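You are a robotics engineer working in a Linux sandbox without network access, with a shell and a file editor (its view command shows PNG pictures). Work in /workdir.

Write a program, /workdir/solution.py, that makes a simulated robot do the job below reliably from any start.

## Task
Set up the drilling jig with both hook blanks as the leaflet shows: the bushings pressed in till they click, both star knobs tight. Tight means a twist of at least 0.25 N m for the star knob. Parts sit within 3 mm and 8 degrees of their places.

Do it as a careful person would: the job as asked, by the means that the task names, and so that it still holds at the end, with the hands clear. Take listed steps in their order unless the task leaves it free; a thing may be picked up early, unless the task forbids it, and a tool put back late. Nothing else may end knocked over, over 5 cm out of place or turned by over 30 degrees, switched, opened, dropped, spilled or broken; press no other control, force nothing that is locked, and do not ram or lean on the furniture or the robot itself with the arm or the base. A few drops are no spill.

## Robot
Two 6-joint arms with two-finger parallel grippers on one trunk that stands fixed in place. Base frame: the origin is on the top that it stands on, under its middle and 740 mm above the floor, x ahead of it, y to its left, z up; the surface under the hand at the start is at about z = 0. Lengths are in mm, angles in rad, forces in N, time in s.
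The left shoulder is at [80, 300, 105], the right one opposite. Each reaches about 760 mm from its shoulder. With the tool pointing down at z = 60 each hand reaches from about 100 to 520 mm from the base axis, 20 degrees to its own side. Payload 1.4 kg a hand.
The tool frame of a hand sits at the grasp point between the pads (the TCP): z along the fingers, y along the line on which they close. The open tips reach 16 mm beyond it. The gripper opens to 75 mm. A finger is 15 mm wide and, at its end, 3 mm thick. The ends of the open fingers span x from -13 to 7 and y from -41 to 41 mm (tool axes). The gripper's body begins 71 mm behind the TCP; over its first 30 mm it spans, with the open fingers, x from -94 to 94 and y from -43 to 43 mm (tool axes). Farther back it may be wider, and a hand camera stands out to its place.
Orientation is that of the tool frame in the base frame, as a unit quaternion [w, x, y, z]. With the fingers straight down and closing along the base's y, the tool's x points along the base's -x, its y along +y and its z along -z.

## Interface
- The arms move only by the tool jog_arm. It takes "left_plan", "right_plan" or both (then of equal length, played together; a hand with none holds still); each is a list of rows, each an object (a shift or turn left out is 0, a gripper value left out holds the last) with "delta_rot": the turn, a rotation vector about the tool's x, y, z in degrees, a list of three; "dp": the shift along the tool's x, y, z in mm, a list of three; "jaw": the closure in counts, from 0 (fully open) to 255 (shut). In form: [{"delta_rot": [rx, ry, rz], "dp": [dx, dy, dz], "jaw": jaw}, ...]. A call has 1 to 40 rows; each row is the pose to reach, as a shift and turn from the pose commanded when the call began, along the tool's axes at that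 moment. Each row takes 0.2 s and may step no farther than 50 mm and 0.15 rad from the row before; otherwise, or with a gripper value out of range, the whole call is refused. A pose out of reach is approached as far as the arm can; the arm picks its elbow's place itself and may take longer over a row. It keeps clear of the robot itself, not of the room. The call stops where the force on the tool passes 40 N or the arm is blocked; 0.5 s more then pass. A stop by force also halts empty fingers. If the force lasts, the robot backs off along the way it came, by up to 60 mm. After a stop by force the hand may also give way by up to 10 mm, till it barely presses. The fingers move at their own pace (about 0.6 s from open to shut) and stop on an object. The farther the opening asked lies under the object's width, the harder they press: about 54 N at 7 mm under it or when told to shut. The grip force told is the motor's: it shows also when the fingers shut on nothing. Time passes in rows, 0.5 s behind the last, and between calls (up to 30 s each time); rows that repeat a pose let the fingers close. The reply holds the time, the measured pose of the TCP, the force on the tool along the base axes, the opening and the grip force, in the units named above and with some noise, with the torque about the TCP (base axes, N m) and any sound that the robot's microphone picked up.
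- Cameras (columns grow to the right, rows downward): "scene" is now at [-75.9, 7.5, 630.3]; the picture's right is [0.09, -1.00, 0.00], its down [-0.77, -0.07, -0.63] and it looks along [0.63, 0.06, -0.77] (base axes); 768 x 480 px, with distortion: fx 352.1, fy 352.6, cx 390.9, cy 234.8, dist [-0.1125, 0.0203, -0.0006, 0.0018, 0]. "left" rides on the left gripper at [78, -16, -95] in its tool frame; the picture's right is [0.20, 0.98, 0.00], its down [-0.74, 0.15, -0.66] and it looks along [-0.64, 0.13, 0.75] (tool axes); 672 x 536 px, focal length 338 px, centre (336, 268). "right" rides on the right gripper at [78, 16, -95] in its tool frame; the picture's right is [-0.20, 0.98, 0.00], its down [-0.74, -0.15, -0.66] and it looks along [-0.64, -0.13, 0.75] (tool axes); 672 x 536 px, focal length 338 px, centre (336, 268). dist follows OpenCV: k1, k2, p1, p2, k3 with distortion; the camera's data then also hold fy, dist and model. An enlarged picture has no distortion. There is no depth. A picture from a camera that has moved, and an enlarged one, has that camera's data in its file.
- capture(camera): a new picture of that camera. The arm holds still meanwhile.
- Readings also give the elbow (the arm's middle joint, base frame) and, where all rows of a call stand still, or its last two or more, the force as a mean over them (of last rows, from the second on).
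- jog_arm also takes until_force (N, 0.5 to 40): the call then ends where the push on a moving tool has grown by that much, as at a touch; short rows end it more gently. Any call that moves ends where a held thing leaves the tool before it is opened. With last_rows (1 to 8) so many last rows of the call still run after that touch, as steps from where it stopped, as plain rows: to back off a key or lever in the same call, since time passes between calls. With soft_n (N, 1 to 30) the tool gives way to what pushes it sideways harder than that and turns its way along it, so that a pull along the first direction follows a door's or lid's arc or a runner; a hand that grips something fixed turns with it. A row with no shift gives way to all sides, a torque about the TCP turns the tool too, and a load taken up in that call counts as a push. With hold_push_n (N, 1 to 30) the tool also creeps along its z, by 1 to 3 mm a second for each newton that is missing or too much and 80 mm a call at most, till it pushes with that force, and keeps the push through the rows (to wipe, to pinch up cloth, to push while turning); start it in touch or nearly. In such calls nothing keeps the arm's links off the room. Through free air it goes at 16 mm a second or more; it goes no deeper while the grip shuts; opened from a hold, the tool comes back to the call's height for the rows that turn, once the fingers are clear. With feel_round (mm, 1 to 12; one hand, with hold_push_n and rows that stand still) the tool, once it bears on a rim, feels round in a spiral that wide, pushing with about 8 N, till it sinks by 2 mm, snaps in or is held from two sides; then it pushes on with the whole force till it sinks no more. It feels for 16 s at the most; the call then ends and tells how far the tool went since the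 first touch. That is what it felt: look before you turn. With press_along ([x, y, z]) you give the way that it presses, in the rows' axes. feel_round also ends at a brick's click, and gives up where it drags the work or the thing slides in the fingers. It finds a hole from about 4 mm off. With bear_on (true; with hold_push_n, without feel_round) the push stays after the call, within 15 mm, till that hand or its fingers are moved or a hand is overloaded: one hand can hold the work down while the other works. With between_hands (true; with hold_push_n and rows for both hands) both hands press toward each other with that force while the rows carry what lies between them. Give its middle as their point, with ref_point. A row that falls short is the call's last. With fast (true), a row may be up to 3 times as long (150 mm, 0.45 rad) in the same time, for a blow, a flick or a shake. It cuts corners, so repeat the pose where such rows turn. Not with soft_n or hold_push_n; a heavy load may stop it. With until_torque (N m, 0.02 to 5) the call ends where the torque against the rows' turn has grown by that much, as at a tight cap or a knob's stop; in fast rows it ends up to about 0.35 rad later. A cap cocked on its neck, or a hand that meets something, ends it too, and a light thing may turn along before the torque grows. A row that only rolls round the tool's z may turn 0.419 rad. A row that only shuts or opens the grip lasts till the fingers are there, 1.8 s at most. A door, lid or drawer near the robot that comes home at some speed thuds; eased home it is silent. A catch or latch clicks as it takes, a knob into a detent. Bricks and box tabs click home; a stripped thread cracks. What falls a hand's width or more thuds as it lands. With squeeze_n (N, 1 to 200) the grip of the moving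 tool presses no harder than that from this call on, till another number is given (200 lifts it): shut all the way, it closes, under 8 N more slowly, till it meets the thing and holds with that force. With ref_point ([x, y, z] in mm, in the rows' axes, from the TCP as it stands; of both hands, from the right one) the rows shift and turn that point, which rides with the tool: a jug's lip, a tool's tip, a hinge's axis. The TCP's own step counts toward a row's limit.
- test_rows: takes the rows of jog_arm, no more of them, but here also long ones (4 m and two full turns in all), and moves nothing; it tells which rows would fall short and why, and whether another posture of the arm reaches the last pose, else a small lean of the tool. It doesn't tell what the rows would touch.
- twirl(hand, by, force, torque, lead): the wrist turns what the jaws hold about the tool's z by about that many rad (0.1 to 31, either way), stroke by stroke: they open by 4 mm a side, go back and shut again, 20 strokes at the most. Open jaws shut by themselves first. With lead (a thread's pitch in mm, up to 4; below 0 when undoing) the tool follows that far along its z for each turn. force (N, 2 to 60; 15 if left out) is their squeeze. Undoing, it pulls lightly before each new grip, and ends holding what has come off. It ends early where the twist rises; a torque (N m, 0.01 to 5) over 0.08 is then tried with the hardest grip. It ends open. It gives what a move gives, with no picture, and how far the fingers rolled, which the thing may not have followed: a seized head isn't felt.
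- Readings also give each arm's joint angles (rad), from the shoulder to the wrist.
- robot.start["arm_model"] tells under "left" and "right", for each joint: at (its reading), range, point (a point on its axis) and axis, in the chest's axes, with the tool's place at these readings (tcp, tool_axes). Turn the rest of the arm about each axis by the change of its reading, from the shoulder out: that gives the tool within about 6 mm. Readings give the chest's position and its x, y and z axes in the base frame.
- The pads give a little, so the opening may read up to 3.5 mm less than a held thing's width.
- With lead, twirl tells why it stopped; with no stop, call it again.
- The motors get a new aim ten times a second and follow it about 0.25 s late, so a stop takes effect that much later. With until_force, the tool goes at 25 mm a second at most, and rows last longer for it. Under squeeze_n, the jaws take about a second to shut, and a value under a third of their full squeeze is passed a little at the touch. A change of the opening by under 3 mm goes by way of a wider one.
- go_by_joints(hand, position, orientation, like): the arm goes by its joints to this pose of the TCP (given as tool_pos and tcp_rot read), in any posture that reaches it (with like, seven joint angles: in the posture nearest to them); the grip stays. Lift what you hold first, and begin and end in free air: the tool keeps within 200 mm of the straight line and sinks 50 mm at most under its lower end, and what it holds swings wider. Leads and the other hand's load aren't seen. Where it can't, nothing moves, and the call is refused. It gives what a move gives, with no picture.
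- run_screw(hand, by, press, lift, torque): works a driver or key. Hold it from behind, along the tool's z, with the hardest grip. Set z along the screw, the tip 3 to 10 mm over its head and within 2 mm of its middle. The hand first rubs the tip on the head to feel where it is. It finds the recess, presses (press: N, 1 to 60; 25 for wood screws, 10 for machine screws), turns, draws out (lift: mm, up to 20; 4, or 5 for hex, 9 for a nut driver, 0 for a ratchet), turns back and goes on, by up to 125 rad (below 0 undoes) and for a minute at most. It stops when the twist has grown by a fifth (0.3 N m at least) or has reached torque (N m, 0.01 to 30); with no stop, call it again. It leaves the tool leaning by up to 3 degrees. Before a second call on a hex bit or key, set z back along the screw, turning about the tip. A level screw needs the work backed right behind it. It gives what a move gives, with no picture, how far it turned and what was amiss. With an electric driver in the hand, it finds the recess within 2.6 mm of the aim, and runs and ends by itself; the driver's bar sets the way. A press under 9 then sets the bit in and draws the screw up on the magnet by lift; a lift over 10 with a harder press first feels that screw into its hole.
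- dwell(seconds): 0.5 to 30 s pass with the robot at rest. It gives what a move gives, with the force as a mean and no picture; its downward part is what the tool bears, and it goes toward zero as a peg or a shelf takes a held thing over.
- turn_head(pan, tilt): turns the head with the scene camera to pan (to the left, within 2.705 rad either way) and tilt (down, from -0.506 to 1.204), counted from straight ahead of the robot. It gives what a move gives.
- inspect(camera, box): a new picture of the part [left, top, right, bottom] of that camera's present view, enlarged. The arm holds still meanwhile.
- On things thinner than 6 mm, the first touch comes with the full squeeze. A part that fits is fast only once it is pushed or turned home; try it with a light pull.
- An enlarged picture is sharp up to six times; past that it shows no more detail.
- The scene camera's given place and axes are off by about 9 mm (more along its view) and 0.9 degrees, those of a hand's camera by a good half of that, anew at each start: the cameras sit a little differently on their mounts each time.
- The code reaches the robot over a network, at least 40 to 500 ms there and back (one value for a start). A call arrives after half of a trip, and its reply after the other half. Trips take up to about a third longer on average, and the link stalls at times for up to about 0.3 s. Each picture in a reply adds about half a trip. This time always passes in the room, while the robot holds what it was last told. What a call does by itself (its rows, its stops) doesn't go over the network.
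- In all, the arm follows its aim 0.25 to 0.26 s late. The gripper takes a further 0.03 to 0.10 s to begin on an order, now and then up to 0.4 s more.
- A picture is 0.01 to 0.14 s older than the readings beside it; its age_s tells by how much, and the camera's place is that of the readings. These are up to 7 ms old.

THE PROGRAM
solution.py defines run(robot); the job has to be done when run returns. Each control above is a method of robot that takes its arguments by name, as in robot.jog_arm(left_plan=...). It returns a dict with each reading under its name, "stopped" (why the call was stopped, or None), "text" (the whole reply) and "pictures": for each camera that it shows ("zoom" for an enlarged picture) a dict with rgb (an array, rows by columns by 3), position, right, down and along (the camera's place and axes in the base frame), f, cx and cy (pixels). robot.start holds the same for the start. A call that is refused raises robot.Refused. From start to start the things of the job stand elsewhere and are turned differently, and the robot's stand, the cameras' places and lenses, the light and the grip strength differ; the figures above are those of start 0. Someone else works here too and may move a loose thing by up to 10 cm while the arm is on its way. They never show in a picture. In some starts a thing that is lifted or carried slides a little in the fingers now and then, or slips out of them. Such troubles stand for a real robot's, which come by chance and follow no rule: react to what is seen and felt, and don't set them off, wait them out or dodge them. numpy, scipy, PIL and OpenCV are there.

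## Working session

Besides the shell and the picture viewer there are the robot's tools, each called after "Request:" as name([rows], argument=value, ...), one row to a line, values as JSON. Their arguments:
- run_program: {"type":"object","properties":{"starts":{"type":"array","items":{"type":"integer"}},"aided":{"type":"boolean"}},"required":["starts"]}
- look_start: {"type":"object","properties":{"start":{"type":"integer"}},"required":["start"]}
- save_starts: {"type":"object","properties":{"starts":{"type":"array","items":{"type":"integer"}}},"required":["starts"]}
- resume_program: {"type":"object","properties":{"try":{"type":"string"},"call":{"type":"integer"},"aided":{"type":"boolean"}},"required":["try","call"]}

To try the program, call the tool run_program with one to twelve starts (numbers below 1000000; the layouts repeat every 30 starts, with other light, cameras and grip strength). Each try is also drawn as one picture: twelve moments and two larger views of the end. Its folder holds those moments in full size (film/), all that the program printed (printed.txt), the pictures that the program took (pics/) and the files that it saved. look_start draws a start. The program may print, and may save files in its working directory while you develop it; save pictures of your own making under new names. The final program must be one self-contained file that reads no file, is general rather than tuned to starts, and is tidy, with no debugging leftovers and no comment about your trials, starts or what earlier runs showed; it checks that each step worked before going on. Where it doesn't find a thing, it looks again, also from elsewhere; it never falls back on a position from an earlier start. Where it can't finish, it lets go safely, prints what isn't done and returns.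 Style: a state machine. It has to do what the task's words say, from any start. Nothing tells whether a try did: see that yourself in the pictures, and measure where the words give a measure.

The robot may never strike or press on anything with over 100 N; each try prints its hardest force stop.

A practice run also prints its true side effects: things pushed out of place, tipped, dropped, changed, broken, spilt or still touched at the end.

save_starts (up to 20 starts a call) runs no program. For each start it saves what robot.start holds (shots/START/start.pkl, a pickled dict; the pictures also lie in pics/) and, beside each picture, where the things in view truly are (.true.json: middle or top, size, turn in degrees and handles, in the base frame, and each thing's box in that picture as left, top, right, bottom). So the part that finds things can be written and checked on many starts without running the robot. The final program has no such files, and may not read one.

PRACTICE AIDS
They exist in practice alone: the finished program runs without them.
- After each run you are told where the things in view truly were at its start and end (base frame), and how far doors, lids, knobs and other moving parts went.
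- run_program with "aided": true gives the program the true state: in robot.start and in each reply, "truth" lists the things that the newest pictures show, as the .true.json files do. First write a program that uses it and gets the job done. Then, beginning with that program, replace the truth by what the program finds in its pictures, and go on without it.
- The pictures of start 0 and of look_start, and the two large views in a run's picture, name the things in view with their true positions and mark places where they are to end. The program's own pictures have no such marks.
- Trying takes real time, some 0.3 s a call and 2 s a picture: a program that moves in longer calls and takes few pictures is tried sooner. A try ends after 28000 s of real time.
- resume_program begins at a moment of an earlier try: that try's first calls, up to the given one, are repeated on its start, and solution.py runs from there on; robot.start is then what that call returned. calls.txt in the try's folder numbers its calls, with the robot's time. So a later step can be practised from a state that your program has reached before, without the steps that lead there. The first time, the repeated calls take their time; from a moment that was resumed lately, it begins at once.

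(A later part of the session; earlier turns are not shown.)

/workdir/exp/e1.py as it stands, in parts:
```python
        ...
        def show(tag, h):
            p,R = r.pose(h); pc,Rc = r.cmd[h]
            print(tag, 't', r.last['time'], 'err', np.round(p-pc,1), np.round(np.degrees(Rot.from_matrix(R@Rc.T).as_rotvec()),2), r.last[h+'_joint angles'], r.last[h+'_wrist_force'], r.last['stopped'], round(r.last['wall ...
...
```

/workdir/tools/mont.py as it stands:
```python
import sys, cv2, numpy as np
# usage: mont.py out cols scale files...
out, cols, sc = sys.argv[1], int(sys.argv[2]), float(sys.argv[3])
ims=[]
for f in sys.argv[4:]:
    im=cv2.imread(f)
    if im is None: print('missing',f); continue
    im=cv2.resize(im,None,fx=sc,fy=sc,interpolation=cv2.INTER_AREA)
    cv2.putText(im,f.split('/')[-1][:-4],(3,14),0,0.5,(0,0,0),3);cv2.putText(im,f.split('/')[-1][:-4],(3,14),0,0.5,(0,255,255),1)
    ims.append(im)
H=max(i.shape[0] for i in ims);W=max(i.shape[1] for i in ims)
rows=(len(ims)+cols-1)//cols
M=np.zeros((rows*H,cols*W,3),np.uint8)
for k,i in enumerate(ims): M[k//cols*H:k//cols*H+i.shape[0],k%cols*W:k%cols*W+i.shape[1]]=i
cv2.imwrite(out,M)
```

View /workdir/view/a.png

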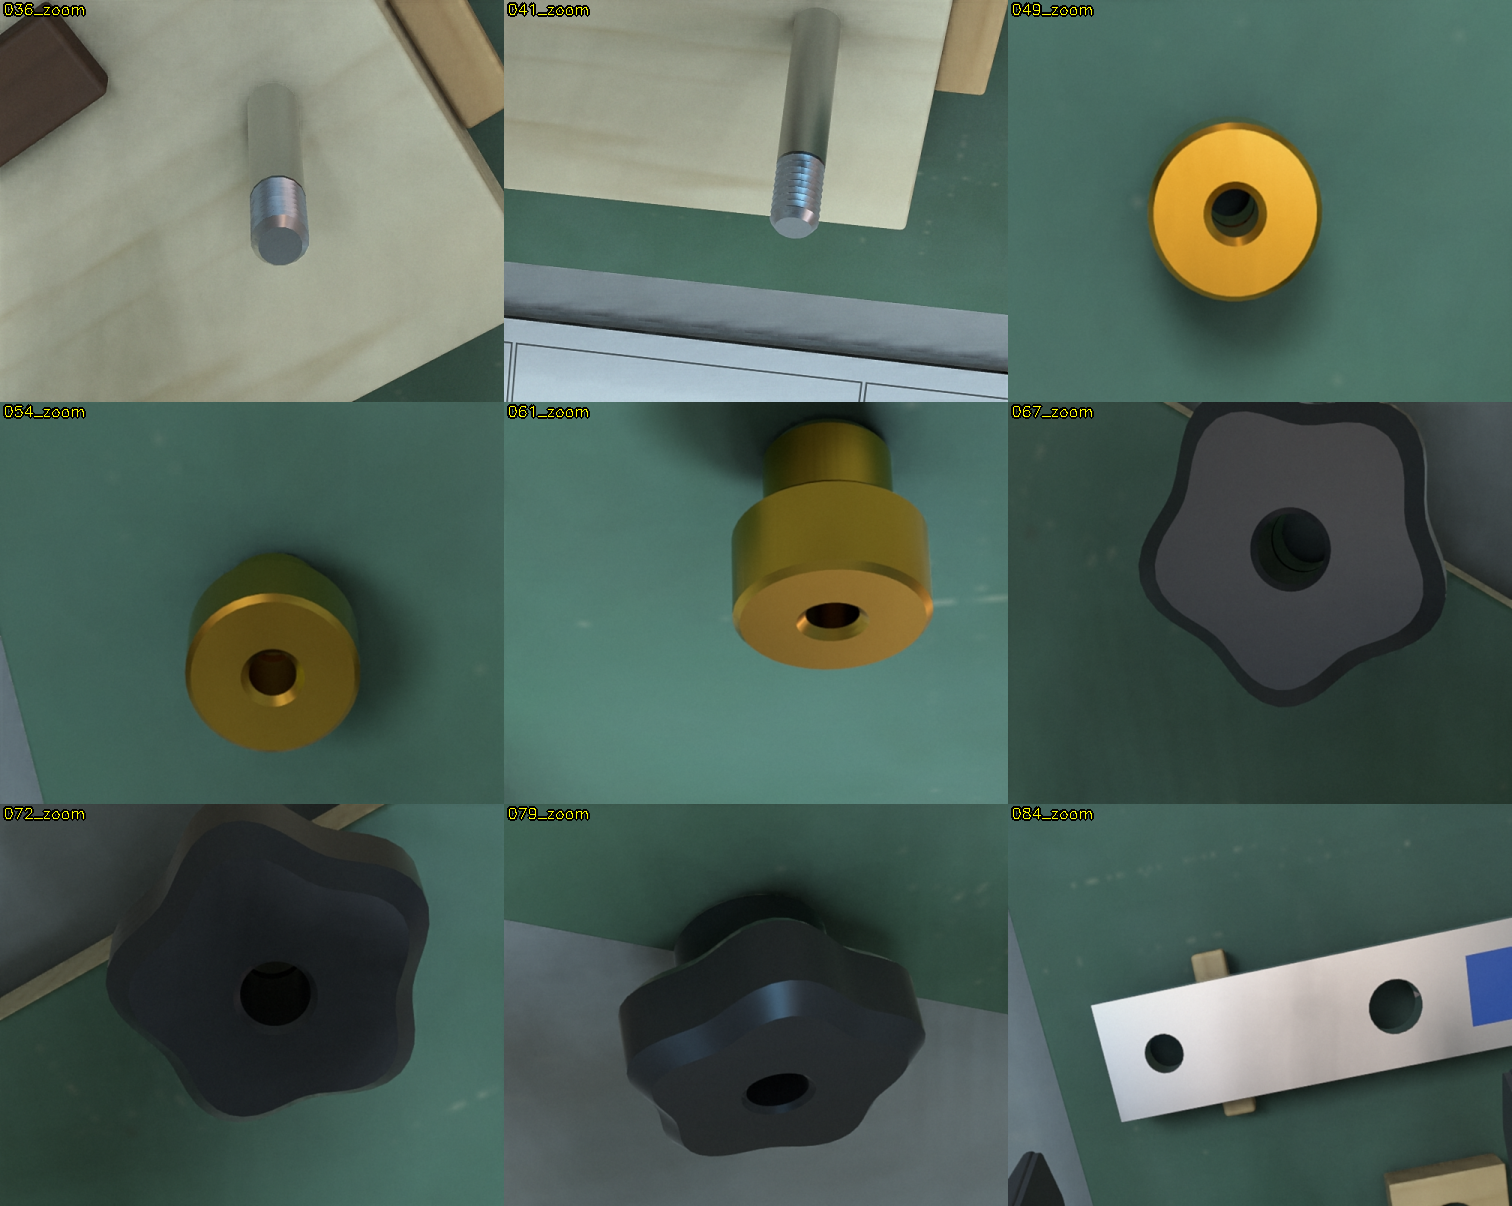

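View /workdir/view/b.png

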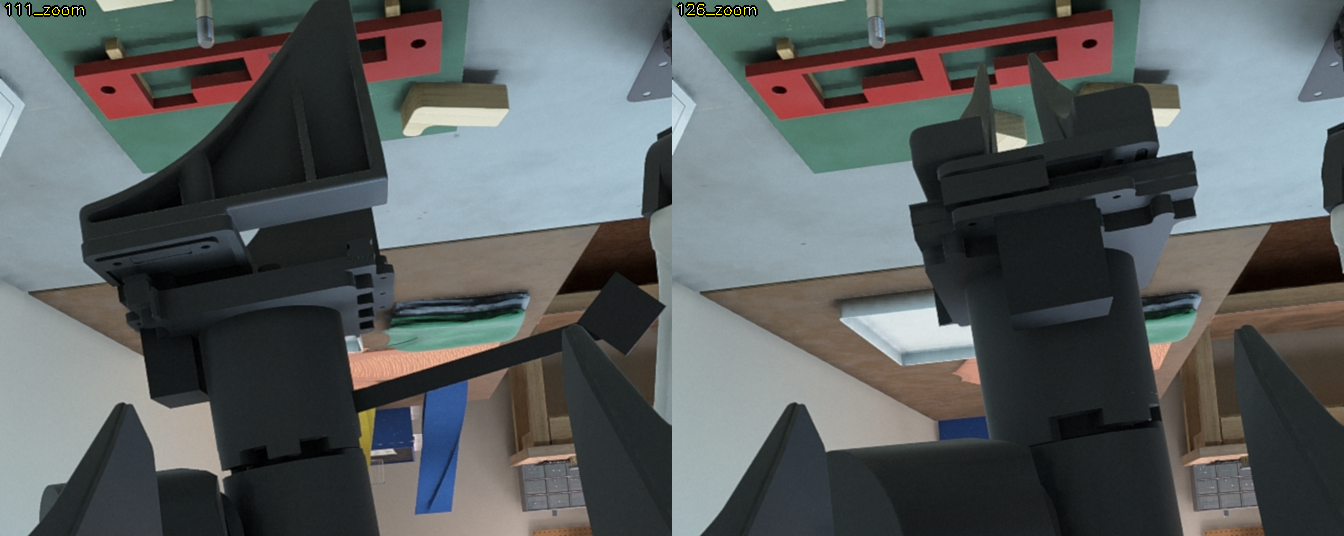

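View /workdir/view/c.png

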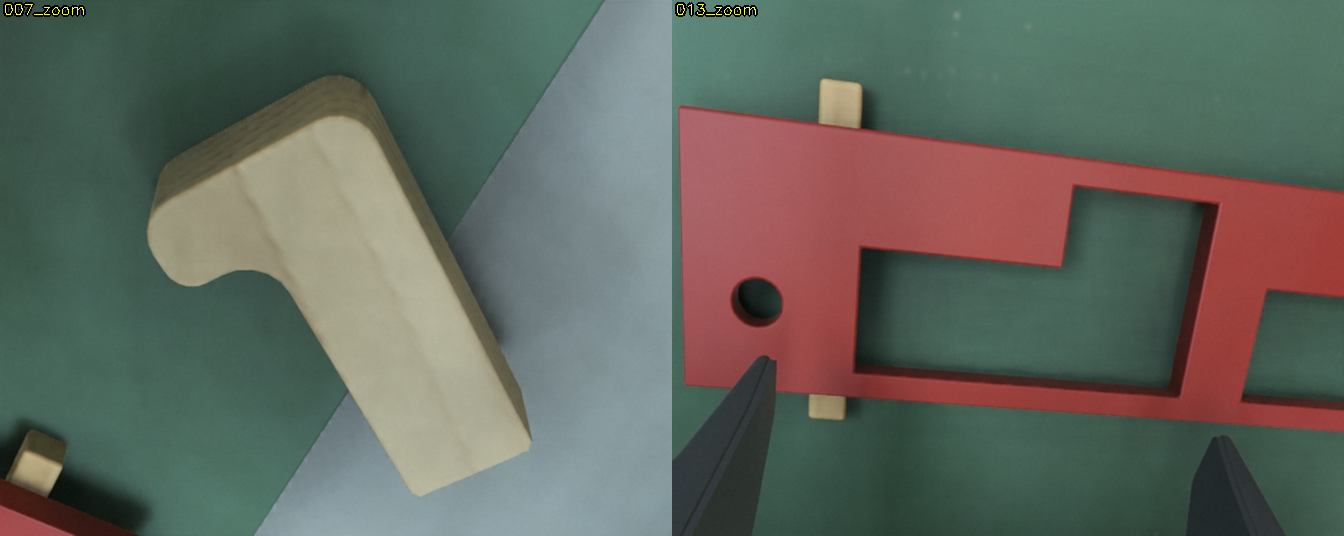

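```bash
cd /workdir; cat > /tmp/t.py <<'EOF'
import numpy as np, cv2, json
np.set_printoptions(precision=1,suppress=True,linewidth=160)
def cam(f,obj,img):
    j=json.load(open(f)); K=np.array([[j['f'],0,j['cx']],[0,j['f'],j['cy']],[0,0,1]])
    R=np.array([j['right'],j['down'],j['along']]); t=-R@j['position']
    ok,r,t=cv2.solvePnP(np.array(obj,float),np.array(img,float),K,None,cv2.Rodrigues(R)[0],t.reshape(3,1).copy(),True)
    R=cv2.Rodrigues(r)[0]; C=-R.T@t.ravel(); print('cam',C)
    def bp(uv,z):
        d=R.T@np.linalg.inv(K)@[uv[0],uv[1],1]; return C+d*(z-C[2])/d[2]
    return bp
o=np.array([323,48,0])
bp=cam('runs/001_start0/pics/007_zoom.json',[[378,168,29],[378,-72,29],[268,-72,29],[268,168,29]],[(117,127),(667,158),(673,379),(69,341)])
for n,pts,z in [('bottom',[(72,363),(671,399)],11),('fence',[(177,274),(573,297),(573,326),(174,302)],35),('studb',[(142,241),(618,269)],29),('studt',[(132,182),(626,212)],70),
  ('cl',[(80,199),(98,200),(81,286),(63,285)],22),('cr',[(672,234),(691,235),(694,322),(674,321)],22),('cf',[(268,369),(467,381),(467,398),(267,387)],22),('cb',[(302,132),(481,141)],22)]:
    print(n,[bp(p,z)-o for p in pts])
o=np.array([308,48,0])
bp=cam('runs/001_start0/pics/008_zoom.json',[[420,-118,29],[420,-146,29],[196,-146,29],[196,-118,29],[438,-292,11],[178,-292,11],[378,-72,29],[268,-72,29]],[(216,66),(252,67),(282,337),(236,335),(431,76),(510,390),(157,106),(161,231)])
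for n,pts,z in [('holes',[(235,81),(240,139),(250,241),(257,315)],29),('label',[(232,157),(254,158),(260,220),(236,219)],29),('blk1',[(298,141),(341,142),(345,177),(300,175)],21),('blk2',[(310,222),(355,224),(360,263),(313,261)],21),('rest',[(208,99),(260,102),(222,297),(283,300)],19)]:
    print(n,[bp(p,z)-o for p in pts])
bp=cam('runs/001_start0/pics/006_zoom.json',[[420,274,27],[420,222,27],[196,222,27],[196,274,27],[438,388,11],[378,168,29],[268,168,29]],[(357,71),(422,73),(354,332),(273,328),(232,61),(480,119),(453,242)])
o=np.array([308,248,0])
for n,pts,z in [('holes',[(395,87),(328,312)],27),('p1',[(353,106),(408,108),(385,182),(350,180),(363,136),(343,135)],27),('p2',[(322,197),(380,199),(356,286),(318,285),(334,234),(311,232)],27),('rest',[(341,101),(427,105),(276,290),(376,296)],19)]:
    print(n,[bp(p,z)-o for p in pts])
EOF
python3 /tmp/t.py; python3 tools/mont.py view/a.png 2 1 runs/004_start13/pics/000_left.png runs/004_start13/pics/000_right.png; ls runs/004_start13/pics | tail -22 | tr '\n' ' '
```

```text
cam [-96.8   6.7 631.6]
bottom [array([-54.4, 121.5,  11. ]), array([ -53.4, -121.3,   11. ])]
fence [array([-24. ,  80.6,  35. ]), array([-23.5, -80.1,  35. ]), array([-37.2, -80.2,  35. ]), array([-37.5,  79.7,  35. ])]
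studb [array([-4.7, 98.9, 29. ]), array([ -4.4, -98.7,  29. ])]
studt [array([-4.8, 98.2, 70. ]), array([ -5.4, -98.1,  70. ])]
cl [array([ 20. , 130.9,  22. ]), array([ 20.1, 123. ,  22. ]), array([-24.1, 122. ,  22. ]), array([-24.2, 129.5,  22. ])]
cr [array([  19.9, -122.2,   22. ]), array([  19.9, -130.2,   22. ]), array([ -23.4, -130. ,   22. ]), array([ -23.5, -121.9,   22. ])]
cf [array([-57.9,  40. ,  22. ]), array([-57.6, -39.5,  22. ]), array([-65.3, -39.8,  22. ]), array([-66.1,  39.4,  22. ])]
cb [array([63.6, 39.6, 22. ]), array([ 64.1, -39.6,  22. ])]
cam [-92.9   7.5 634.3]
holes [array([  98., -180.,   29.]), array([  42.8, -179.7,   29. ]), array([ -43.1, -180.1,   29. ]), array([ -97.9, -180.2,   29. ])]
label [array([  26.2, -172.7,   29. ]), array([  26.4, -188.6,   29. ]), array([ -25.8, -188.4,   29. ]), array([ -26.2, -171.8,   29. ])]
blk1 [array([  49.8, -224.6,   21. ]), array([  51.2, -256.4,   21. ]), array([  19.9, -254.9,   21. ]), array([  19.3, -222.6,   21. ])]
blk2 [array([ -20. , -225.2,   21. ]), array([ -19.4, -256.4,   21. ]), array([ -50.2, -255.2,   21. ]), array([ -50.9, -223.5,   21. ])]
rest [array([  86.7, -160.2,   19. ]), array([  86.6, -200.1,   19. ]), array([ -81.4, -160.3,   19. ]), array([ -80.7, -200.7,   19. ])]
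cam [-92.5  11.2 636. ]
holes [array([97.7, -7.5, 27. ]), array([-98.3,  -6.2,  27. ])]
p1 [array([76.5, 20.8, 27. ]), array([ 77.4, -22.2,  27. ]), array([  7.7, -20.2,  27. ]), array([ 7.7,  5.8, 27. ]), array([48.3,  6. , 27. ]), array([48.2, 21.4, 27. ])]
p2 [array([-8.3, 22.3, 27. ]), array([ -7.2, -20. ,  27. ]), array([-77.9, -20.1,  27. ]), array([-78.9,   5.9,  27. ]), array([-38.4,   5.5,  27. ]), array([-37.9,  22.1,  27. ])]
rest [array([87.2, 34.9, 19. ]), array([ 87.7, -33.7,  19. ]), array([-80.4,  36.8,  19. ]), array([-80.3, -32.7,  19. ])]
109_right.json 109_right.png 111_right.json 111_right.png 114_right.json 114_right.png 116_right.json 116_right.png 118_right.json 118_right.png 121_right.json 121_right.png 124_right.json 124_right.png 126_right.json 126_right.png 128_right.json 128_right.png 131_right.json 131_right.png 133_right.json 133_right.png 
```

```bash
cd /workdir; mkdir -p src; cat > src/a_math.py <<'EOF'
import math
from dataclasses import dataclass, field

import cv2
import numpy as np
from scipy.spatial.transform import Rotation

# ---------------------------------------------------------------------------
# Poses (4 x 4 matrices, millimetres)
# ---------------------------------------------------------------------------

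DEG = math.pi / 180
UP = np.array([0.0, 0.0, 1.0])
inv = np.linalg.inv
norm = np.linalg.norm


def pose(position=(0, 0, 0), rotation=None):
    T = np.eye(4)
    T[:3, 3] = position
    if rotation is not None:
        T[:3, :3] = rotation
    return T


def shift(x=0.0, y=0.0, z=0.0):
    return pose((x, y, z))


def turn(axis, angle):
    """Rotation about the x, y or z axis (0, 1, 2)."""
    c, s = math.cos(angle), math.sin(angle)
    i, j = (axis + 1) % 3, (axis + 2) % 3
    T = np.eye(4)
    T[i, i], T[i, j], T[j, i], T[j, j] = c, -s, s, c
    return T


def rot_matrix(vector):
    return cv2.Rodrigues(np.asarray(vector, float))[0]


def rot_vector(T):
    return Rotation.from_matrix(T[:3, :3]).as_rotvec()


def about(point, vector, move=(0, 0, 0)):
    """Turn by a rotation vector about a point, then shift."""
    R = rot_matrix(vector)
    return pose(point - R @ point + move, R)


def apply(T, points):
    return np.asarray(points, float) @ T[:3, :3].T + T[:3, 3]


def heading(T):
    return math.atan2(T[1, 0], T[0, 0])


def angle_between(a, b):
    return math.atan2(norm(np.cross(a, b)), np.dot(a, b))


def turn_onto(a, b):
    """The shortest rotation vector that takes direction a to direction b."""
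    axis = np.cross(a, b)
    return axis / max(norm(axis), 1e-12) * angle_between(a, b)


def gap(A, B):
    """Distance and angle between two poses."""
    cos = (np.sum(A[:3, :3] * B[:3, :3]) - 1) / 2
    return norm(A[:3, 3] - B[:3, 3]), math.acos(min(1.0, max(-1.0, cos)))

EOF
cat > src/b_shape.py <<'EOF'

# ---------------------------------------------------------------------------
# Solids
# ---------------------------------------------------------------------------

MATERIALS = ('unknown', 'table', 'board', 'base', 'cleat', 'fence', 'red', 'blank',
             'steel', 'blue', 'brass', 'black', 'finger')


def rectangle(x0, x1, y0, y1):
    return np.array([(x0, y0), (x1, y0), (x1, y1), (x0, y1)], float)


def arc(x, y, radius, start, end, count):
    a = np.linspace(start, end, count) * DEG
    return np.stack([x + radius * np.cos(a), y + radius * np.sin(a)], 1)


def circle(radius, x=0.0, y=0.0, count=28):
    return arc(x, y, radius, 0, 360, count + 1)[:-1]


def inset(outline, by):
    """A counter-clockwise outline with its sides moved inward."""
    side = np.roll(outline, -1, 0) - outline
    inward = np.stack([-side[:, 1], side[:, 0]], 1) / norm(side, axis=1)[:, None]
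    before = np.roll(inward, 1, 0)
    return outline + by * (inward + before) / (1 + np.sum(inward * before, 1))[:, None]


def ring(outline, z):
    return np.column_stack([outline, np.full(len(outline), float(z))])


def walls(outline, z0, z1, bevel=0.0):
    """The rings of an upright prism, with bevelled rims if asked."""
    if not bevel:
        return [ring(outline, z0), ring(outline, z1)]
    rim = inset(outline, bevel)
    return [ring(rim, z0), ring(outline, z0 + abs(bevel)), ring(outline, z1 - abs(bevel)), ring(rim, z1)]


def turned(profile, x=0.0, y=0.0):
    """The rings of a lathe part from its (radius, z) profile."""
    return [ring(circle(r, x, y), z) for r, z in profile]


class Shape:
    """Solids made of stacked rings, with sample points along their edges.

    Each solid is (material, rings, bores); a bore is a stack of rings too.
    """

    def __init__(self, solids, spacing=1.5):
        self.faces, materials, stacks = [], [], []
        for material, rings, bores in solids:
            bottom, top = [], []
            for k, stack in enumerate([rings, *bores]):
                first = sum(len(r) for r in stacks)
                stacks.extend(stack)
                index = first + np.arange(len(stack) * len(stack[0])).reshape(len(stack), -1)
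                index = index[:, ::-1] if k else index
                bottom.append(index[0, ::-1])
                top.append(index[-1])
                for low, high in zip(index, index[1:]):
                    quads = np.stack([low, np.roll(low, -1), np.roll(high, -1), high], 1)
                    self.faces.extend([quad] for quad in quads)
            self.faces.extend([bottom, top])
            materials.extend([MATERIALS.index(material)] * (len(self.faces) - len(materials)))
        self.vertices = np.vstack(stacks)
        self.materials = np.array(materials)
        corners = [self.vertices[loops[0]] for loops in self.faces]
        self.middles = np.array([c.mean(0) for c in corners])
        normals = np.array([np.cross(c, np.roll(c, -1, 0)).sum(0) for c in corners])
        self.normals = normals / norm(normals, axis=1)[:, None]
        self._sample_edges(spacing)

    def _sample_edges(self, spacing):
        owner = {(a, b): k for k, loops in enumerate(self.faces) for loop in loops
                 for a, b in zip(loop, np.roll(loop, -1))}
        edges = np.array([(a, b, k, owner[b, a]) for (a, b), k in owner.items() if a < b])
        span = self.vertices[edges[:, 1]] - self.vertices[edges[:, 0]]
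        length = norm(span, axis=1)
        counts = np.maximum(np.round(length / spacing), 1).astype(int)
        self.edge_of = np.repeat(np.arange(len(edges)), counts)
        self.fraction = np.concatenate([(np.arange(n) + 0.5) / n for n in counts])[:, None]
        self.ends = edges[self.edge_of, :2]
        self.sides = edges[self.edge_of, 2:]
        self.points = self.vertices[self.ends[:, 0]] + self.fraction * span[self.edge_of]
        self.tangents = (span / length[:, None])[self.edge_of]
        bend = np.sum(self.normals[self.sides[:, 0]] * self.normals[self.sides[:, 1]], 1)
        self.sharp = bend < math.cos(35 * DEG)

EOF
cat > src/d_vision.py <<'EOF'

# ---------------------------------------------------------------------------
# Vision: solids are drawn where they are believed to be, and their edges are
# moved onto the edges of the picture
# ---------------------------------------------------------------------------

NEAR_PLANE = 15.0
TONE = np.array([[1 / 3, 1 / 3, 1 / 3], [1, -1, 0], [0, -1, 1]], np.float32)
CONTRAST = np.array([1.0, 1.3, 1.3], np.float32)


def tones(rgb):
    """Log brightness, redness and blueness."""
    return np.log(np.asarray(rgb, np.float32) + 8) @ TONE.T


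class View:
    """A picture without distortion, and the pose of the camera that took it."""

    def __init__(self, picture, camera_pose):
        self.rgb = cv2.GaussianBlur(np.asarray(picture['rgb'], np.float32), (0, 0), 0.6)
        self.height, self.width = self.rgb.shape[:2]
        self.f = float(picture['f'])
        self.centre = np.array([picture['cx'], picture['cy']], float) - 0.5
        self.pose = camera_pose
        self.cast = None

    def project(self, points):
        local = apply(inv(self.pose), points)
        return self.pixels(local), local[..., 2]

    def pixels(self, local):
        return local[..., :2] / np.maximum(local[..., 2:], 1e-3) * self.f + self.centre

    def rays(self, uv):
        uv = np.asarray(uv, float)
        return np.concatenate([(uv - self.centre) / self.f, np.ones(uv.shape[:-1] + (1,))], -1)

    def on_plane(self, uv, z):
        ray = self.rays(uv) @ self.pose[:3, :3].T
        return self.pose[:3, 3] + ray * (z - self.pose[2, 3]) / ray[..., 2:]

    def inside(self, uv, margin=0):
        return ((uv[..., 0] >= margin) & (uv[..., 0] <= self.width - 1 - margin)
                & (uv[..., 1] >= margin) & (uv[..., 1] <= self.height - 1 - margin))


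def clip_near(loop):
    if loop[:, 2].min() >= NEAR_PLANE:
        return loop
    kept = []
    for a, b in zip(loop, np.roll(loop, -1, 0)):
        if a[2] >= NEAR_PLANE:
            kept.append(a)
        if (a[2] >= NEAR_PLANE) != (b[2] >= NEAR_PLANE):
            kept.append(a + (b - a) * (NEAR_PLANE - a[2]) / (b[2] - a[2]))
    return np.array(kept).reshape(-1, 3)


class Drawing:
    """The face, body and material that each pixel of a view should show."""

    def __init__(self, view, bodies):
        self.view, self.names = view, list(bodies)
        self.face = np.zeros((view.height, view.width), np.int32)
        nearness = np.zeros(self.face.shape, np.float32)
        planes, owners, materials = [np.zeros((1, 3))], [[-1]], [[0]]
        across = ((np.arange(view.width) - view.centre[0]) / view.f).astype(np.float32)
        down = ((np.arange(view.height) - view.centre[1]) / view.f).astype(np.float32)[:, None]
        size, count = np.array([view.width, view.height]), 1
        for number, (shape, T) in enumerate(bodies.values()):
            M = inv(view.pose) @ T
            vertices, normals = apply(M, shape.vertices), shape.normals @ M[:3, :3].T
            offsets = np.sum(normals * apply(M, shape.middles), 1)
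            plane = (normals / np.minimum(offsets, -1e-6)[:, None]).astype(np.float32)
            uv, ahead = view.pixels(vertices), vertices[:, 2].min() >= NEAR_PLANE
            unseen = vertices[:, 2].max() < NEAR_PLANE or ahead and np.any((uv.max(0) < 0) | (uv.min(0) > size))
            for k in [] if unseen else np.flatnonzero(offsets < -1e-3):
                loops = [uv[loop] if ahead else view.pixels(clip_near(vertices[loop])) for loop in shape.faces[k]]
                if len(loops[0]) < 3:
                    continue
                u0, v0 = np.maximum(loops[0].min(0), 0).astype(int)
                u1, v1 = np.minimum(loops[0].max(0) + 2, size).astype(int)
                if u1 <= u0 or v1 <= v0:
                    continue
                mask = np.zeros((v1 - v0, u1 - u0), np.uint8)
                cv2.fillPoly(mask, [((p - (u0, v0)) * 16).astype(np.int32) for p in loops if len(p) > 2], 1, shift=4)
                near = plane[k, 0] * across[u0:u1] + (plane[k, 1] * down[v0:v1] + plane[k, 2])
                near = np.minimum(near, np.float32(1 / max(vertices[shape.faces[k][0], 2].min(), NEAR_PLANE)))
                front = (mask > 0) & (near > nearness[v0:v1, u0:u1])
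                nearness[v0:v1, u0:u1][front] = near[front]
                self.face[v0:v1, u0:u1][front] = count + k
            planes.append(plane)
            owners.append([number] * len(plane))
            materials.append(shape.materials)
            count += len(plane)
        self.planes, self.owners = np.vstack(planes), np.concatenate(owners)
        self.materials = np.concatenate(materials)

    def face_at(self, uv):
        u = np.clip(np.round(uv[:, 0]), 0, self.view.width - 1).astype(int)
        v = np.clip(np.round(uv[:, 1]), 0, self.view.height - 1).astype(int)
        return self.face[v, u]

    def mask(self, names):
        return np.isin(self.owners, [self.names.index(n) for n in names if n in self.names])[self.face]

    def colour_cast(self):
        """How the picture's tones differ from the nominal ones, judged on the large surfaces."""
        material = self.materials[self.face[::6, ::6]]
        large = np.isin(material, [MATERIALS.index(m) for m in ('table', 'board', 'base')])
        if large.sum() < 200:
            return np.zeros(3, np.float32)
        return np.median(tones(self.view.rgb[::6, ::6][large]) - COLOURS[material[large], :3], 0)


def likeness(tone, material):
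    """From 0 to 1: how well the tones suit the materials."""
    model = COLOURS[material]
    return np.exp(-0.5 * np.sum(((tone - model[..., :3]) / model[..., 3:]) ** 2, -1) / 2)


class Edges:
    """The visible edge points of some bodies in a view, and the picture's edges near each."""

    CHOICES = 4

    def __init__(self, drawing, bodies, names, spacing):
        view = self.view = drawing.view
        eye = view.pose[:3, 3]
        hand = drawing.mask([n for n in drawing.names if 'finger' in n and n not in names])
        hand = cv2.dilate(hand.astype(np.uint8), np.ones((7, 7), np.uint8))
        found = []
        for name in names:
            shape, T = bodies[name]
            sight = apply(inv(T), eye) - shape.points
            facing = np.einsum('nkj,nj->nk', shape.normals[shape.sides], sight) > 0
            index = np.flatnonzero((facing[:, 0] != facing[:, 1]) | (facing[:, 0] & shape.sharp))
            points = apply(T, shape.points[index])
            uv, depth = view.project(points)
            seen = view.inside(uv, 3) & (depth > NEAR_PLANE)
            index, points, uv, depth = index[seen], points[seen], uv[seen], depth[seen]
            along = view.project(points + 0.1 * shape.tangents[index] @ T[:3, :3].T)[0] - uv
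            normal = along[:, ::-1] * (-1, 1) / (norm(along, axis=1)[:, None] + 1e-9)
            faces = np.stack([drawing.face_at(uv + s * normal) for s in (-1.7, 1.7)], 1)
            behind = 1 / np.maximum(np.einsum('nkj,nj->nk', drawing.planes[faces], view.rays(uv)), 1e-6)
            clear = behind > depth[:, None] - 1.5 - 2 * depth[:, None] / view.f
            own = drawing.owners[faces] == drawing.names.index(name)
            keep = clear.any(1) & (clear | own).all(1) & own.any(1) & (norm(along, axis=1) > 0.015 * view.f / depth)
            keep &= hand[uv[:, 1].astype(int), uv[:, 0].astype(int)] == 0
            cell = np.column_stack([uv // spacing, shape.sides[index].min(1)])[keep]
            pick = np.flatnonzero(keep)[np.unique(cell, axis=0, return_index=True)[1]]
            sides = np.stack([drawing.materials[drawing.face_at(uv[pick] + s * normal[pick])] for s in (-2.5, 2.5)], 1)
            found.append((points[pick], uv[pick], normal[pick], sides, index[pick], np.full(len(pick), name)))
        self.points, self.uv, self.normal, self.sides, self.index, self.owner = map(np.concatenate, zip(*found))
        self.outline = self.sides[:, 0] != self.sides[:, 1]

    def search(self, reach):
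        """Find the likeliest few edges within so many pixels of each point."""
        view, count = self.view, len(self.uv)
        steps = np.arange(-reach - 3, reach + 4, dtype=np.float32)
        line = self.uv[:, None] + steps[None, :, None] * self.normal[:, None]
        aside = (self.normal[:, ::-1] * (1, -1))[:, None]
        rgb = sum(cv2.remap(view.rgb, (line + s * aside).astype(np.float32), None, cv2.INTER_LINEAR,
                            borderMode=cv2.BORDER_REPLICATE) for s in (-1.3, 0, 1.3)) / 3
        tone = tones(rgb) - view.cast
        contrast = norm((tone[:, 4:-2] - tone[:, 2:-4]) * CONTRAST, axis=2)
        before, after = (tone[:, :-6] + tone[:, 1:-5]) / 2, (tone[:, 6:] + tone[:, 5:-1]) / 2
        match = (0.05 + likeness(before, self.sides[:, :1])) * (0.05 + likeness(after, self.sides[:, 1:]))
        slope = norm(rgb[:, 4:-2] - rgb[:, 2:-4], axis=2)
        peak = np.zeros(slope.shape, bool)
        peak[:, 1:-1] = (slope[:, 1:-1] >= slope[:, :-2]) & (slope[:, 1:-1] > slope[:, 2:])
        score = peak * view.inside(line[:, 3:-3], 1) * match * contrast ** 3 / (contrast ** 3 + 0.13 ** 3)
        best = np.argsort(-score, 1)[:, :self.CHOICES]
        rows = np.arange(count)[:, None]
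        a, b, c = (slope[rows, np.clip(best + d, 0, 2 * reach)] for d in (-1, 0, 1))
        self.offsets = best - reach + np.clip(0.5 * (a - c) / np.minimum(a - 2 * b + c, -1e-6), -0.5, 0.5)
        self.scores = score[rows, best] * np.where(self.outline, 1.0, 0.5)[:, None]

    def linearise(self, D, pivot, axes):
        """Pixel shifts across the edges under the displacement D, and their rates of change."""
        points = apply(D, self.points)
        uv, depth = self.view.project(points)
        slant = np.sum(self.normal * (uv - self.view.centre), 1)
        push = np.column_stack([self.normal * self.view.f, -slant]) / depth[:, None] @ self.view.pose[:3, :3].T
        rates = np.hstack([push @ axes, np.cross(points - apply(D, pivot), push) @ axes])
        return np.sum((uv - self.uv) * self.normal, 1), rates


@dataclass
class Fit:
    move: np.ndarray        # displacement of the fitted bodies, in the world
    support: float          # share of their outline that the pictures confirm
    count: int              # number of outline points looked at
    spread: np.ndarray      # covariance of the six parameters
    edges: list


def align(views, bodies, names, pivot, sigma, axes=np.eye(3), weights=None):
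    """Displace the named bodies as one so that their edges meet those of the pictures.

    sigma holds the doubt (mm along the axes, degrees about them through the pivot).
    """
    pivot, sigma = np.asarray(pivot, float), np.asarray(sigma, float) * np.repeat([1, DEG], 3)
    x, information, edges = np.zeros(6), np.diag(sigma ** -2), []
    rng = np.random.default_rng(0)

    def displacement(x):
        return about(pivot, axes @ x[3:], axes @ x[:3])

    def refine(x, back, widths):
        for width in widths:
            parts = [e.linearise(displacement(x) @ back, apply(inv(back), pivot), axes) for e in edges]
            moved, rates = map(np.concatenate, zip(*parts))
            miss = offsets - moved[:, None]
            share = scores * np.exp(-0.5 * (miss / width) ** 2)
            total = share.sum(1)
            weight = share / (total + 0.08)[:, None] * (trust / (1.5 * width) ** 2)[:, None]
            information = rates.T @ (rates * weight.sum(1)[:, None]) + np.diag(sigma ** -2)
            x = x + np.linalg.solve(information, rates.T @ (weight * miss).sum(1) - x / sigma ** 2)
        return x, information, total

    for stage in range(5):
        back = inv(displacement(x))
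        placed = {n: (s, displacement(x) @ T if n in names else T) for n, (s, T) in bodies.items()}
        edges = []
        for view in views:
            drawing = Drawing(view, placed)
            view.cast = drawing.colour_cast()
            edges.append(Edges(drawing, placed, names, 5 if stage else 7))
        edges = [e for e in edges if len(e.uv)]
        if sum(len(e.uv) for e in edges) < 12:
            return Fit(np.eye(4), 0.0, 0, np.diag(sigma ** 2), [])
        rates = np.vstack([e.linearise(np.eye(4), apply(displacement(x), pivot), axes)[1] for e in edges])
        if stage == 0:
            reach = int(np.clip(2.5 * np.percentile(norm(rates * sigma, axis=1), 80), 6, 90))
        for e in edges:
            e.search(reach)
        offsets, scores = np.vstack([e.offsets for e in edges]), np.vstack([e.scores for e in edges])
        trust = np.concatenate([[(weights or {}).get(n, 1.0) for n in e.owner] for e in edges])
        starts, width = [x], min(reach / 3, 2.0)
        if stage == 0 and reach > 8:
            width = max(reach / 9, 2.0)
            starts += best_guesses(rng, rates, sigma, offsets, scores, width)
        widths = np.geomspace(width, max(width / 2.5, 0.6), 10)
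        trials = [refine(start, back, widths) for start in starts]
        x, information, total = max(trials, key=lambda t: 0.3 * np.log(0.08 + t[2]).sum() - 0.5 * np.sum((t[0] / sigma) ** 2))
        if reach <= 4:
            break
        reach = max(reach // 3, 4)
    outline = np.concatenate([e.outline for e in edges])
    support = float(np.mean(total[outline] > 0.05)) if outline.any() else 0.0
    return Fit(displacement(x), support, int(outline.sum()), inv(information), edges)


def best_guesses(rng, rates, sigma, offsets, scores, width, count=5):
    """Draw displacements within the doubt and keep those that bring the most edges together."""
    some = rng.permutation(len(rates))[:250]
    guesses = rng.normal(size=(1500, 6)) * sigma * 1.2
    for spread in (0.3, None):
        miss = (offsets[some] - (guesses @ rates[some].T)[..., None]).astype(np.float32)
        merit = np.log(0.15 + np.sum(scores[some] * np.exp(-0.5 * (miss / (1.3 * width)) ** 2), 2)).sum(1)
        order = np.argsort(-merit)
        if spread is None:
            return list(guesses[order[:4 * count:4]])
        guesses = np.repeat(guesses[order[:30]], 30, 0) + rng.normal(size=(900, 6)) * sigma * spread

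EOF
cat > tools/geom.py <<'EOF'
# parameterised models, for offline fitting
P0 = dict(base_z=29., base_bev=0.6, stud_x=-5., stud_y=98., stud_r=4., stud_top=70., stud_ch=1.2, f_x0=-37.5, f_x1=-24., f_y=80., f_z=35., f_bev=.6,
  cl_w=8., cl_gap=1., cl_z=22., cl_a=22., cl_b=40., cl_c=0., board_z=11., board_bev=.5, bdx=15., bdy=0.,
  rest_x=84., rest_w=4., rest_a=35., rest_b=20., blk_x=35., blk_y=-240., blk_w=15., blk_z=21., blk_r=6.5,
  p_l=112., p_w=26., p_t=4., p_bev=.3, p_hy=-7., p_hx=98., p_hr=4.6, p_a=7.5, p_b=78.5, p_y0=-21., p_y1=6., p_y2=22., p_n=30.,
  b_l=112., b_w=14., b_t=5., b_hx=98., b_hr=4.5, b_gx=43., b_gr=6.1, b_gy=0., b_ll=26., b_lw=8.,
  k_l=35., k_w=25., k_h=20., k_t=9.5, k_bev=.5, k_r1=6., k_r2=7.5, k_r3=7., k_fx=13., k_tx=0., k_fy=0., k_r0=0.,
  u_R=9., u_r=6., u_z=8., u_ch=.6, u_hr=2.4, u_hch=.9, u_bch=.6,
  n_R=17.8, n_a=1.7, n_a2=0.,n_z0=13., n_z1=22.5, n_in=2.2, n_hr=4.2, n_hch=.8, n_hub=10., n_hubz=4., n_neck=8., n_lo=1.5, n_in0=1.5)
def build(P):
    globals().update(P); S={}
    bz=board_z
    box=lambda m,x0,x1,y0,y1,z0,z1,b=0.:(m,walls(rectangle(x0,x1,y0,y1),z0,z1,b),[])
    S['table']=Shape([box('table',-400,900,-900,900,-20,0)],100)
    sol=[box('board',-130,130,-340,340,0,bz)]
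    S['board']=Shape(sol,2.5)
    sol=[]
    for s in (-1,1):
        y=sorted([s*(120+cl_gap),s*(120+cl_gap+cl_w)]); x=sorted([15+s*(55+cl_gap),15+s*(55+cl_gap+cl_w)])
        sol+=[box('cleat',15+cl_c-cl_a,15+cl_c+cl_a,*y,bz,cl_z,.6),box('cleat',*x,-cl_b,cl_b,bz,cl_z,.6)]
        sol+=[box('cleat',s*rest_x-rest_w,s*rest_x+rest_w,200-rest_a,200+rest_a,bz,19,.6),box('cleat',s*rest_x-rest_w,s*rest_x+rest_w,-180-rest_b,-180+rest_b,bz,19,.6)]
        sol+=[('cleat',walls(rectangle(s*blk_x-blk_w,s*blk_x+blk_w,blk_y-blk_w,blk_y+blk_w),bz,blk_z),[walls(circle(blk_r,s*blk_x,blk_y),bz,blk_z)])]
    S['cleats']=Shape(sol)
    sol=[box('base',-55,55,-120,120,11,base_z,base_bev),box('fence',f_x0,f_x1,-f_y,f_y,base_z-1,f_z,f_bev)]
    for s in (-1,1): sol.append(('steel',turned([(stud_r,base_z),(stud_r,stud_top-stud_ch),(stud_r-stud_ch,stud_top)],stud_x,s*stud_y),[]))
    S['base']=Shape(sol)
    bores=[walls(circle(p_hr,s*p_hx,p_hy),-p_t,p_t,-p_bev) for s in (-1,1)]
    for a,b in ((p_a,p_b),(-p_b,-p_a)):
        bores.append(walls(np.array([(a,p_y0),(b,p_y0),(b,p_y2),(b-p_n,p_y2),(b-p_n,p_y1),(a,p_y1)]),-p_t,p_t,-p_bev))
    S['plate']=Shape([('red',walls(rectangle(-p_l,p_l,-p_w,p_w),-p_t,p_t,p_bev),bores)])
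    bores=[walls(circle(r,s*x,y),-b_t,b_t) for s in (-1,1) for r,x,y in ((b_hr,b_hx,0),(b_gr,b_gx,b_gy))]
    S['bar']=Shape([('steel',walls(rectangle(-b_l,b_l,-b_w,b_w),-b_t,b_t),bores),box('blue',-b_ll,b_ll,-b_lw,b_lw,b_t-.2,b_t+.1)])
    y1=-k_h+k_w
    o=np.vstack([[(-k_l,-k_h)],arc(k_l-k_r1,-k_h+k_r1,k_r1,-90,0,6),arc(k_l-k_r2,k_h-k_r2,k_r2,0,170,11),arc(k_fx,y1+k_r3,k_r3,-12,-80,5)+[0,k_fy],[(k_fx-k_tx-1,y1)],[(-k_l,y1)]])
    S['blank']=Shape([('blank',walls(o,-k_t,k_t,k_bev),[])])
    S['bushing']=Shape([('brass',turned([(u_r-u_bch,-9),(u_r,-9+u_bch),(u_r,u_z-9),(u_R,u_z-9),(u_R,9-u_ch),(u_R-u_ch,9)]),[turned([(u_hr,-9),(u_hr,9-u_hch),(u_hr+u_hch,9)])])])
    a=np.arange(60)*6*DEG
    star=lambda d:(n_R-d+n_a*np.cos(5*a)+n_a2*np.cos(10*a))[:,None]*np.stack([np.cos(a),np.sin(a)],1)
    c=lambda r,z:ring(circle(r,count=60),z-12.5)
    S['knob']=Shape([('black',[c(n_hub,0),c(n_hub,n_hubz),c(n_neck,n_hubz+1),c(n_neck,n_z0-n_lo),ring(star(n_in0),n_z0-n_lo-12.5),ring(star(0),n_z0-12.5),ring(star(0),n_z1-12.5),ring(star(n_in),12.5)],[turned([(n_hr,-12.5),(n_hr,12.5-n_hch),(n_hr+n_hch,12.5)])])])
    return S
def _c(rgb,s): return [*tones(rgb),*s]
COLOURS=np.array([_c((120,120,120),(3,3,3)),_c((140,150,165),(.4,.1,.1)),_c((70,110,92),(.4,.12,.1)),_c((205,208,185),(.45,.1,.13)),_c((185,160,120),(.5,.13,.15)),_c((75,60,58),(.4,.15,.13)),
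  _c((145,52,55),(.45,.25,.15)),_c((190,178,150),(.5,.12,.2)),_c((130,138,142),(.6,.15,.15)),_c((60,100,205),(.4,.2,.2)),_c((115,88,22),(.55,.25,.35)),_c((42,45,52),(.45,.12,.15)),_c((45,50,58),(.45,.1,.1))],np.float32)
EOF
cat > tools/dev.py <<'EOF'
import pickle, glob, json, os, sys, time
for f in ('src/a_math.py','src/b_shape.py','src/d_vision.py','tools/geom.py'): exec(open(f).read())
np.set_printoptions(precision=2,suppress=True,linewidth=170)
def qpose(p,q): return pose(p,Rotation.from_quat(np.roll(q,-1)).as_matrix())
def campose(p):
    R=np.array([p['right'],p['down'],p['along']]).T; U,_,V=np.linalg.svd(R); return pose(p['position'],U@V)
def load(run):
    L=pickle.load(open(run+'/log.pkl','rb')); last={}; out=[]
    files=sorted(f for f in glob.glob(run+'/pics/*.png') if not os.path.basename(f).startswith('000'))
    k=0
    for n,kw,r,c in L:
        last.update(r)
        if n in ('capture','inspect'):
            p=dict(list(r['pictures'].values())[0]); p['file']=files[k]; k+=1
            out.append((kw['camera'],p,dict(last)))
    return L[0][2],out
def withrgb(p): return dict(p,rgb=cv2.imread(p['file'])[...,::-1])
def overlay(view,bodies,names,out=None,sc=1):
    d=Drawing(view,bodies); e=Edges(d,bodies,names,2)
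    im=cv2.resize(np.clip(view.rgb[...,::-1],0,255).astype(np.uint8),None,fx=sc,fy=sc,interpolation=cv2.INTER_CUBIC)
    for (u,v),o in zip(e.uv,e.outline): cv2.circle(im,(int(((u+.5)*sc-.5)*16),int(((v+.5)*sc-.5)*16)),10,(255,0,255) if o else (0,255,255),-1,cv2.LINE_AA,4)
    if out: cv2.imwrite(out,im)
    return im
def grid(ims,cols,out,sc=1):
    ims=[cv2.resize(i,None,fx=sc,fy=sc,interpolation=cv2.INTER_AREA) for i in ims]
    H=max(i.shape[0] for i in ims);W=max(i.shape[1] for i in ims); M=np.zeros(((len(ims)+cols-1)//cols*H,cols*W,3),np.uint8)
    for k,i in enumerate(ims): M[k//cols*H:k//cols*H+i.shape[0],k%cols*W:k%cols*W+i.shape[1]]=i
    cv2.imwrite(out,M)
def world(truth,S):
    T={}
    for o in truth: T.setdefault(o['name'],[]).append(o)
    b=np.array(T['jig build board'][0]['centre'])*[1,1,0]
    B={'table':(S['table'],pose()),'board':(S['board'],pose(b)),'cleats':(S['cleats'],pose(b)),'base':(S['base'],pose(b+[15,0,0])),
       'plate':(S['plate'],pose(b+[0,200,23])),'bar':(S['bar'],pose(b+[0,-180,24]))}
    for n,k in (('hook blank','blank'),('drill bushing','bushing'),('star knob','knob')):
        for i,o in enumerate(T.get(n,[])): B[k+str(i)]=(S[k],pose(o['centre'])@turn(2,o['yaw']*DEG))
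    return B
EOF
cat > /tmp/t.py <<'EOF'
exec(open('tools/dev.py').read())
S=build(P0)
st,pics=load('runs/004_start8'); B=world(st['truth'],S); ims=[]
for cam,p,r in pics[0:1]+pics[1:23:5]+pics[30:50:7]:
    v=View(withrgb(p),campose(p)); t=time.time()
    piv=v.pose[:3,3]
    F=align([v],B,['board','cleats','base','plate','bar'],piv,[8,8,8,3,3,3])
    print(cam,round(F.support,2),F.count,apply(F.move,piv)-piv,rot_vector(F.move)/DEG,v.cast,time.time()-t)
    v.pose=inv(F.move)@v.pose
    ims.append(overlay(v,B,[n for n in B if n!='table']))
grid(ims,3,'view/a.png',.75)
EOF
python3 /tmp/t.py
```

```text
scene 0.74 988 [ 0.52  1.32 -6.4 ] [ 0.03 -0.82  0.01] [-0.16 -0.05 -0.03] 0.27915263175964355
left 0.69 1250 [-0.93  1.58  6.4 ] [-1.86  4.52  2.66] [-0.14  0.01  0.  ] 0.22395753860473633
left 0.67 1193 [12.05  3.7   6.25] [-0.82  4.82  3.23] [-0.26 -0.02 -0.03] 0.21147418022155762
left 0.73 1294 [ 3.06  7.42 12.76] [-0.01  5.26  3.58] [-0.21 -0.01 -0.  ] 0.2769162654876709
left 0.75 1578 [0.84 4.99 9.89] [-0.88  4.6   3.48] [-0.27  0.    0.01] 0.2720479965209961
left 0.75 1343 [0.66 4.88 9.71] [-1.46  5.35  2.79] [-0.27  0.01  0.01] 0.2854433059692383
right 0.8 1163 [5.25 0.89 2.95] [-0.43  0.15 -2.85] [-0.22 -0.02  0.  ] 0.26215600967407227
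right 0.56 1432 [-4.36 -9.56  0.52] [-0.75  1.28 -2.9 ] [-0.23 -0.04 -0.03] 0.2777392864227295
right 0.77 1154 [5.02 3.28 2.75] [-0.33  1.51 -2.99] [-0.26 -0.02  0.01] 0.22852277755737305
```

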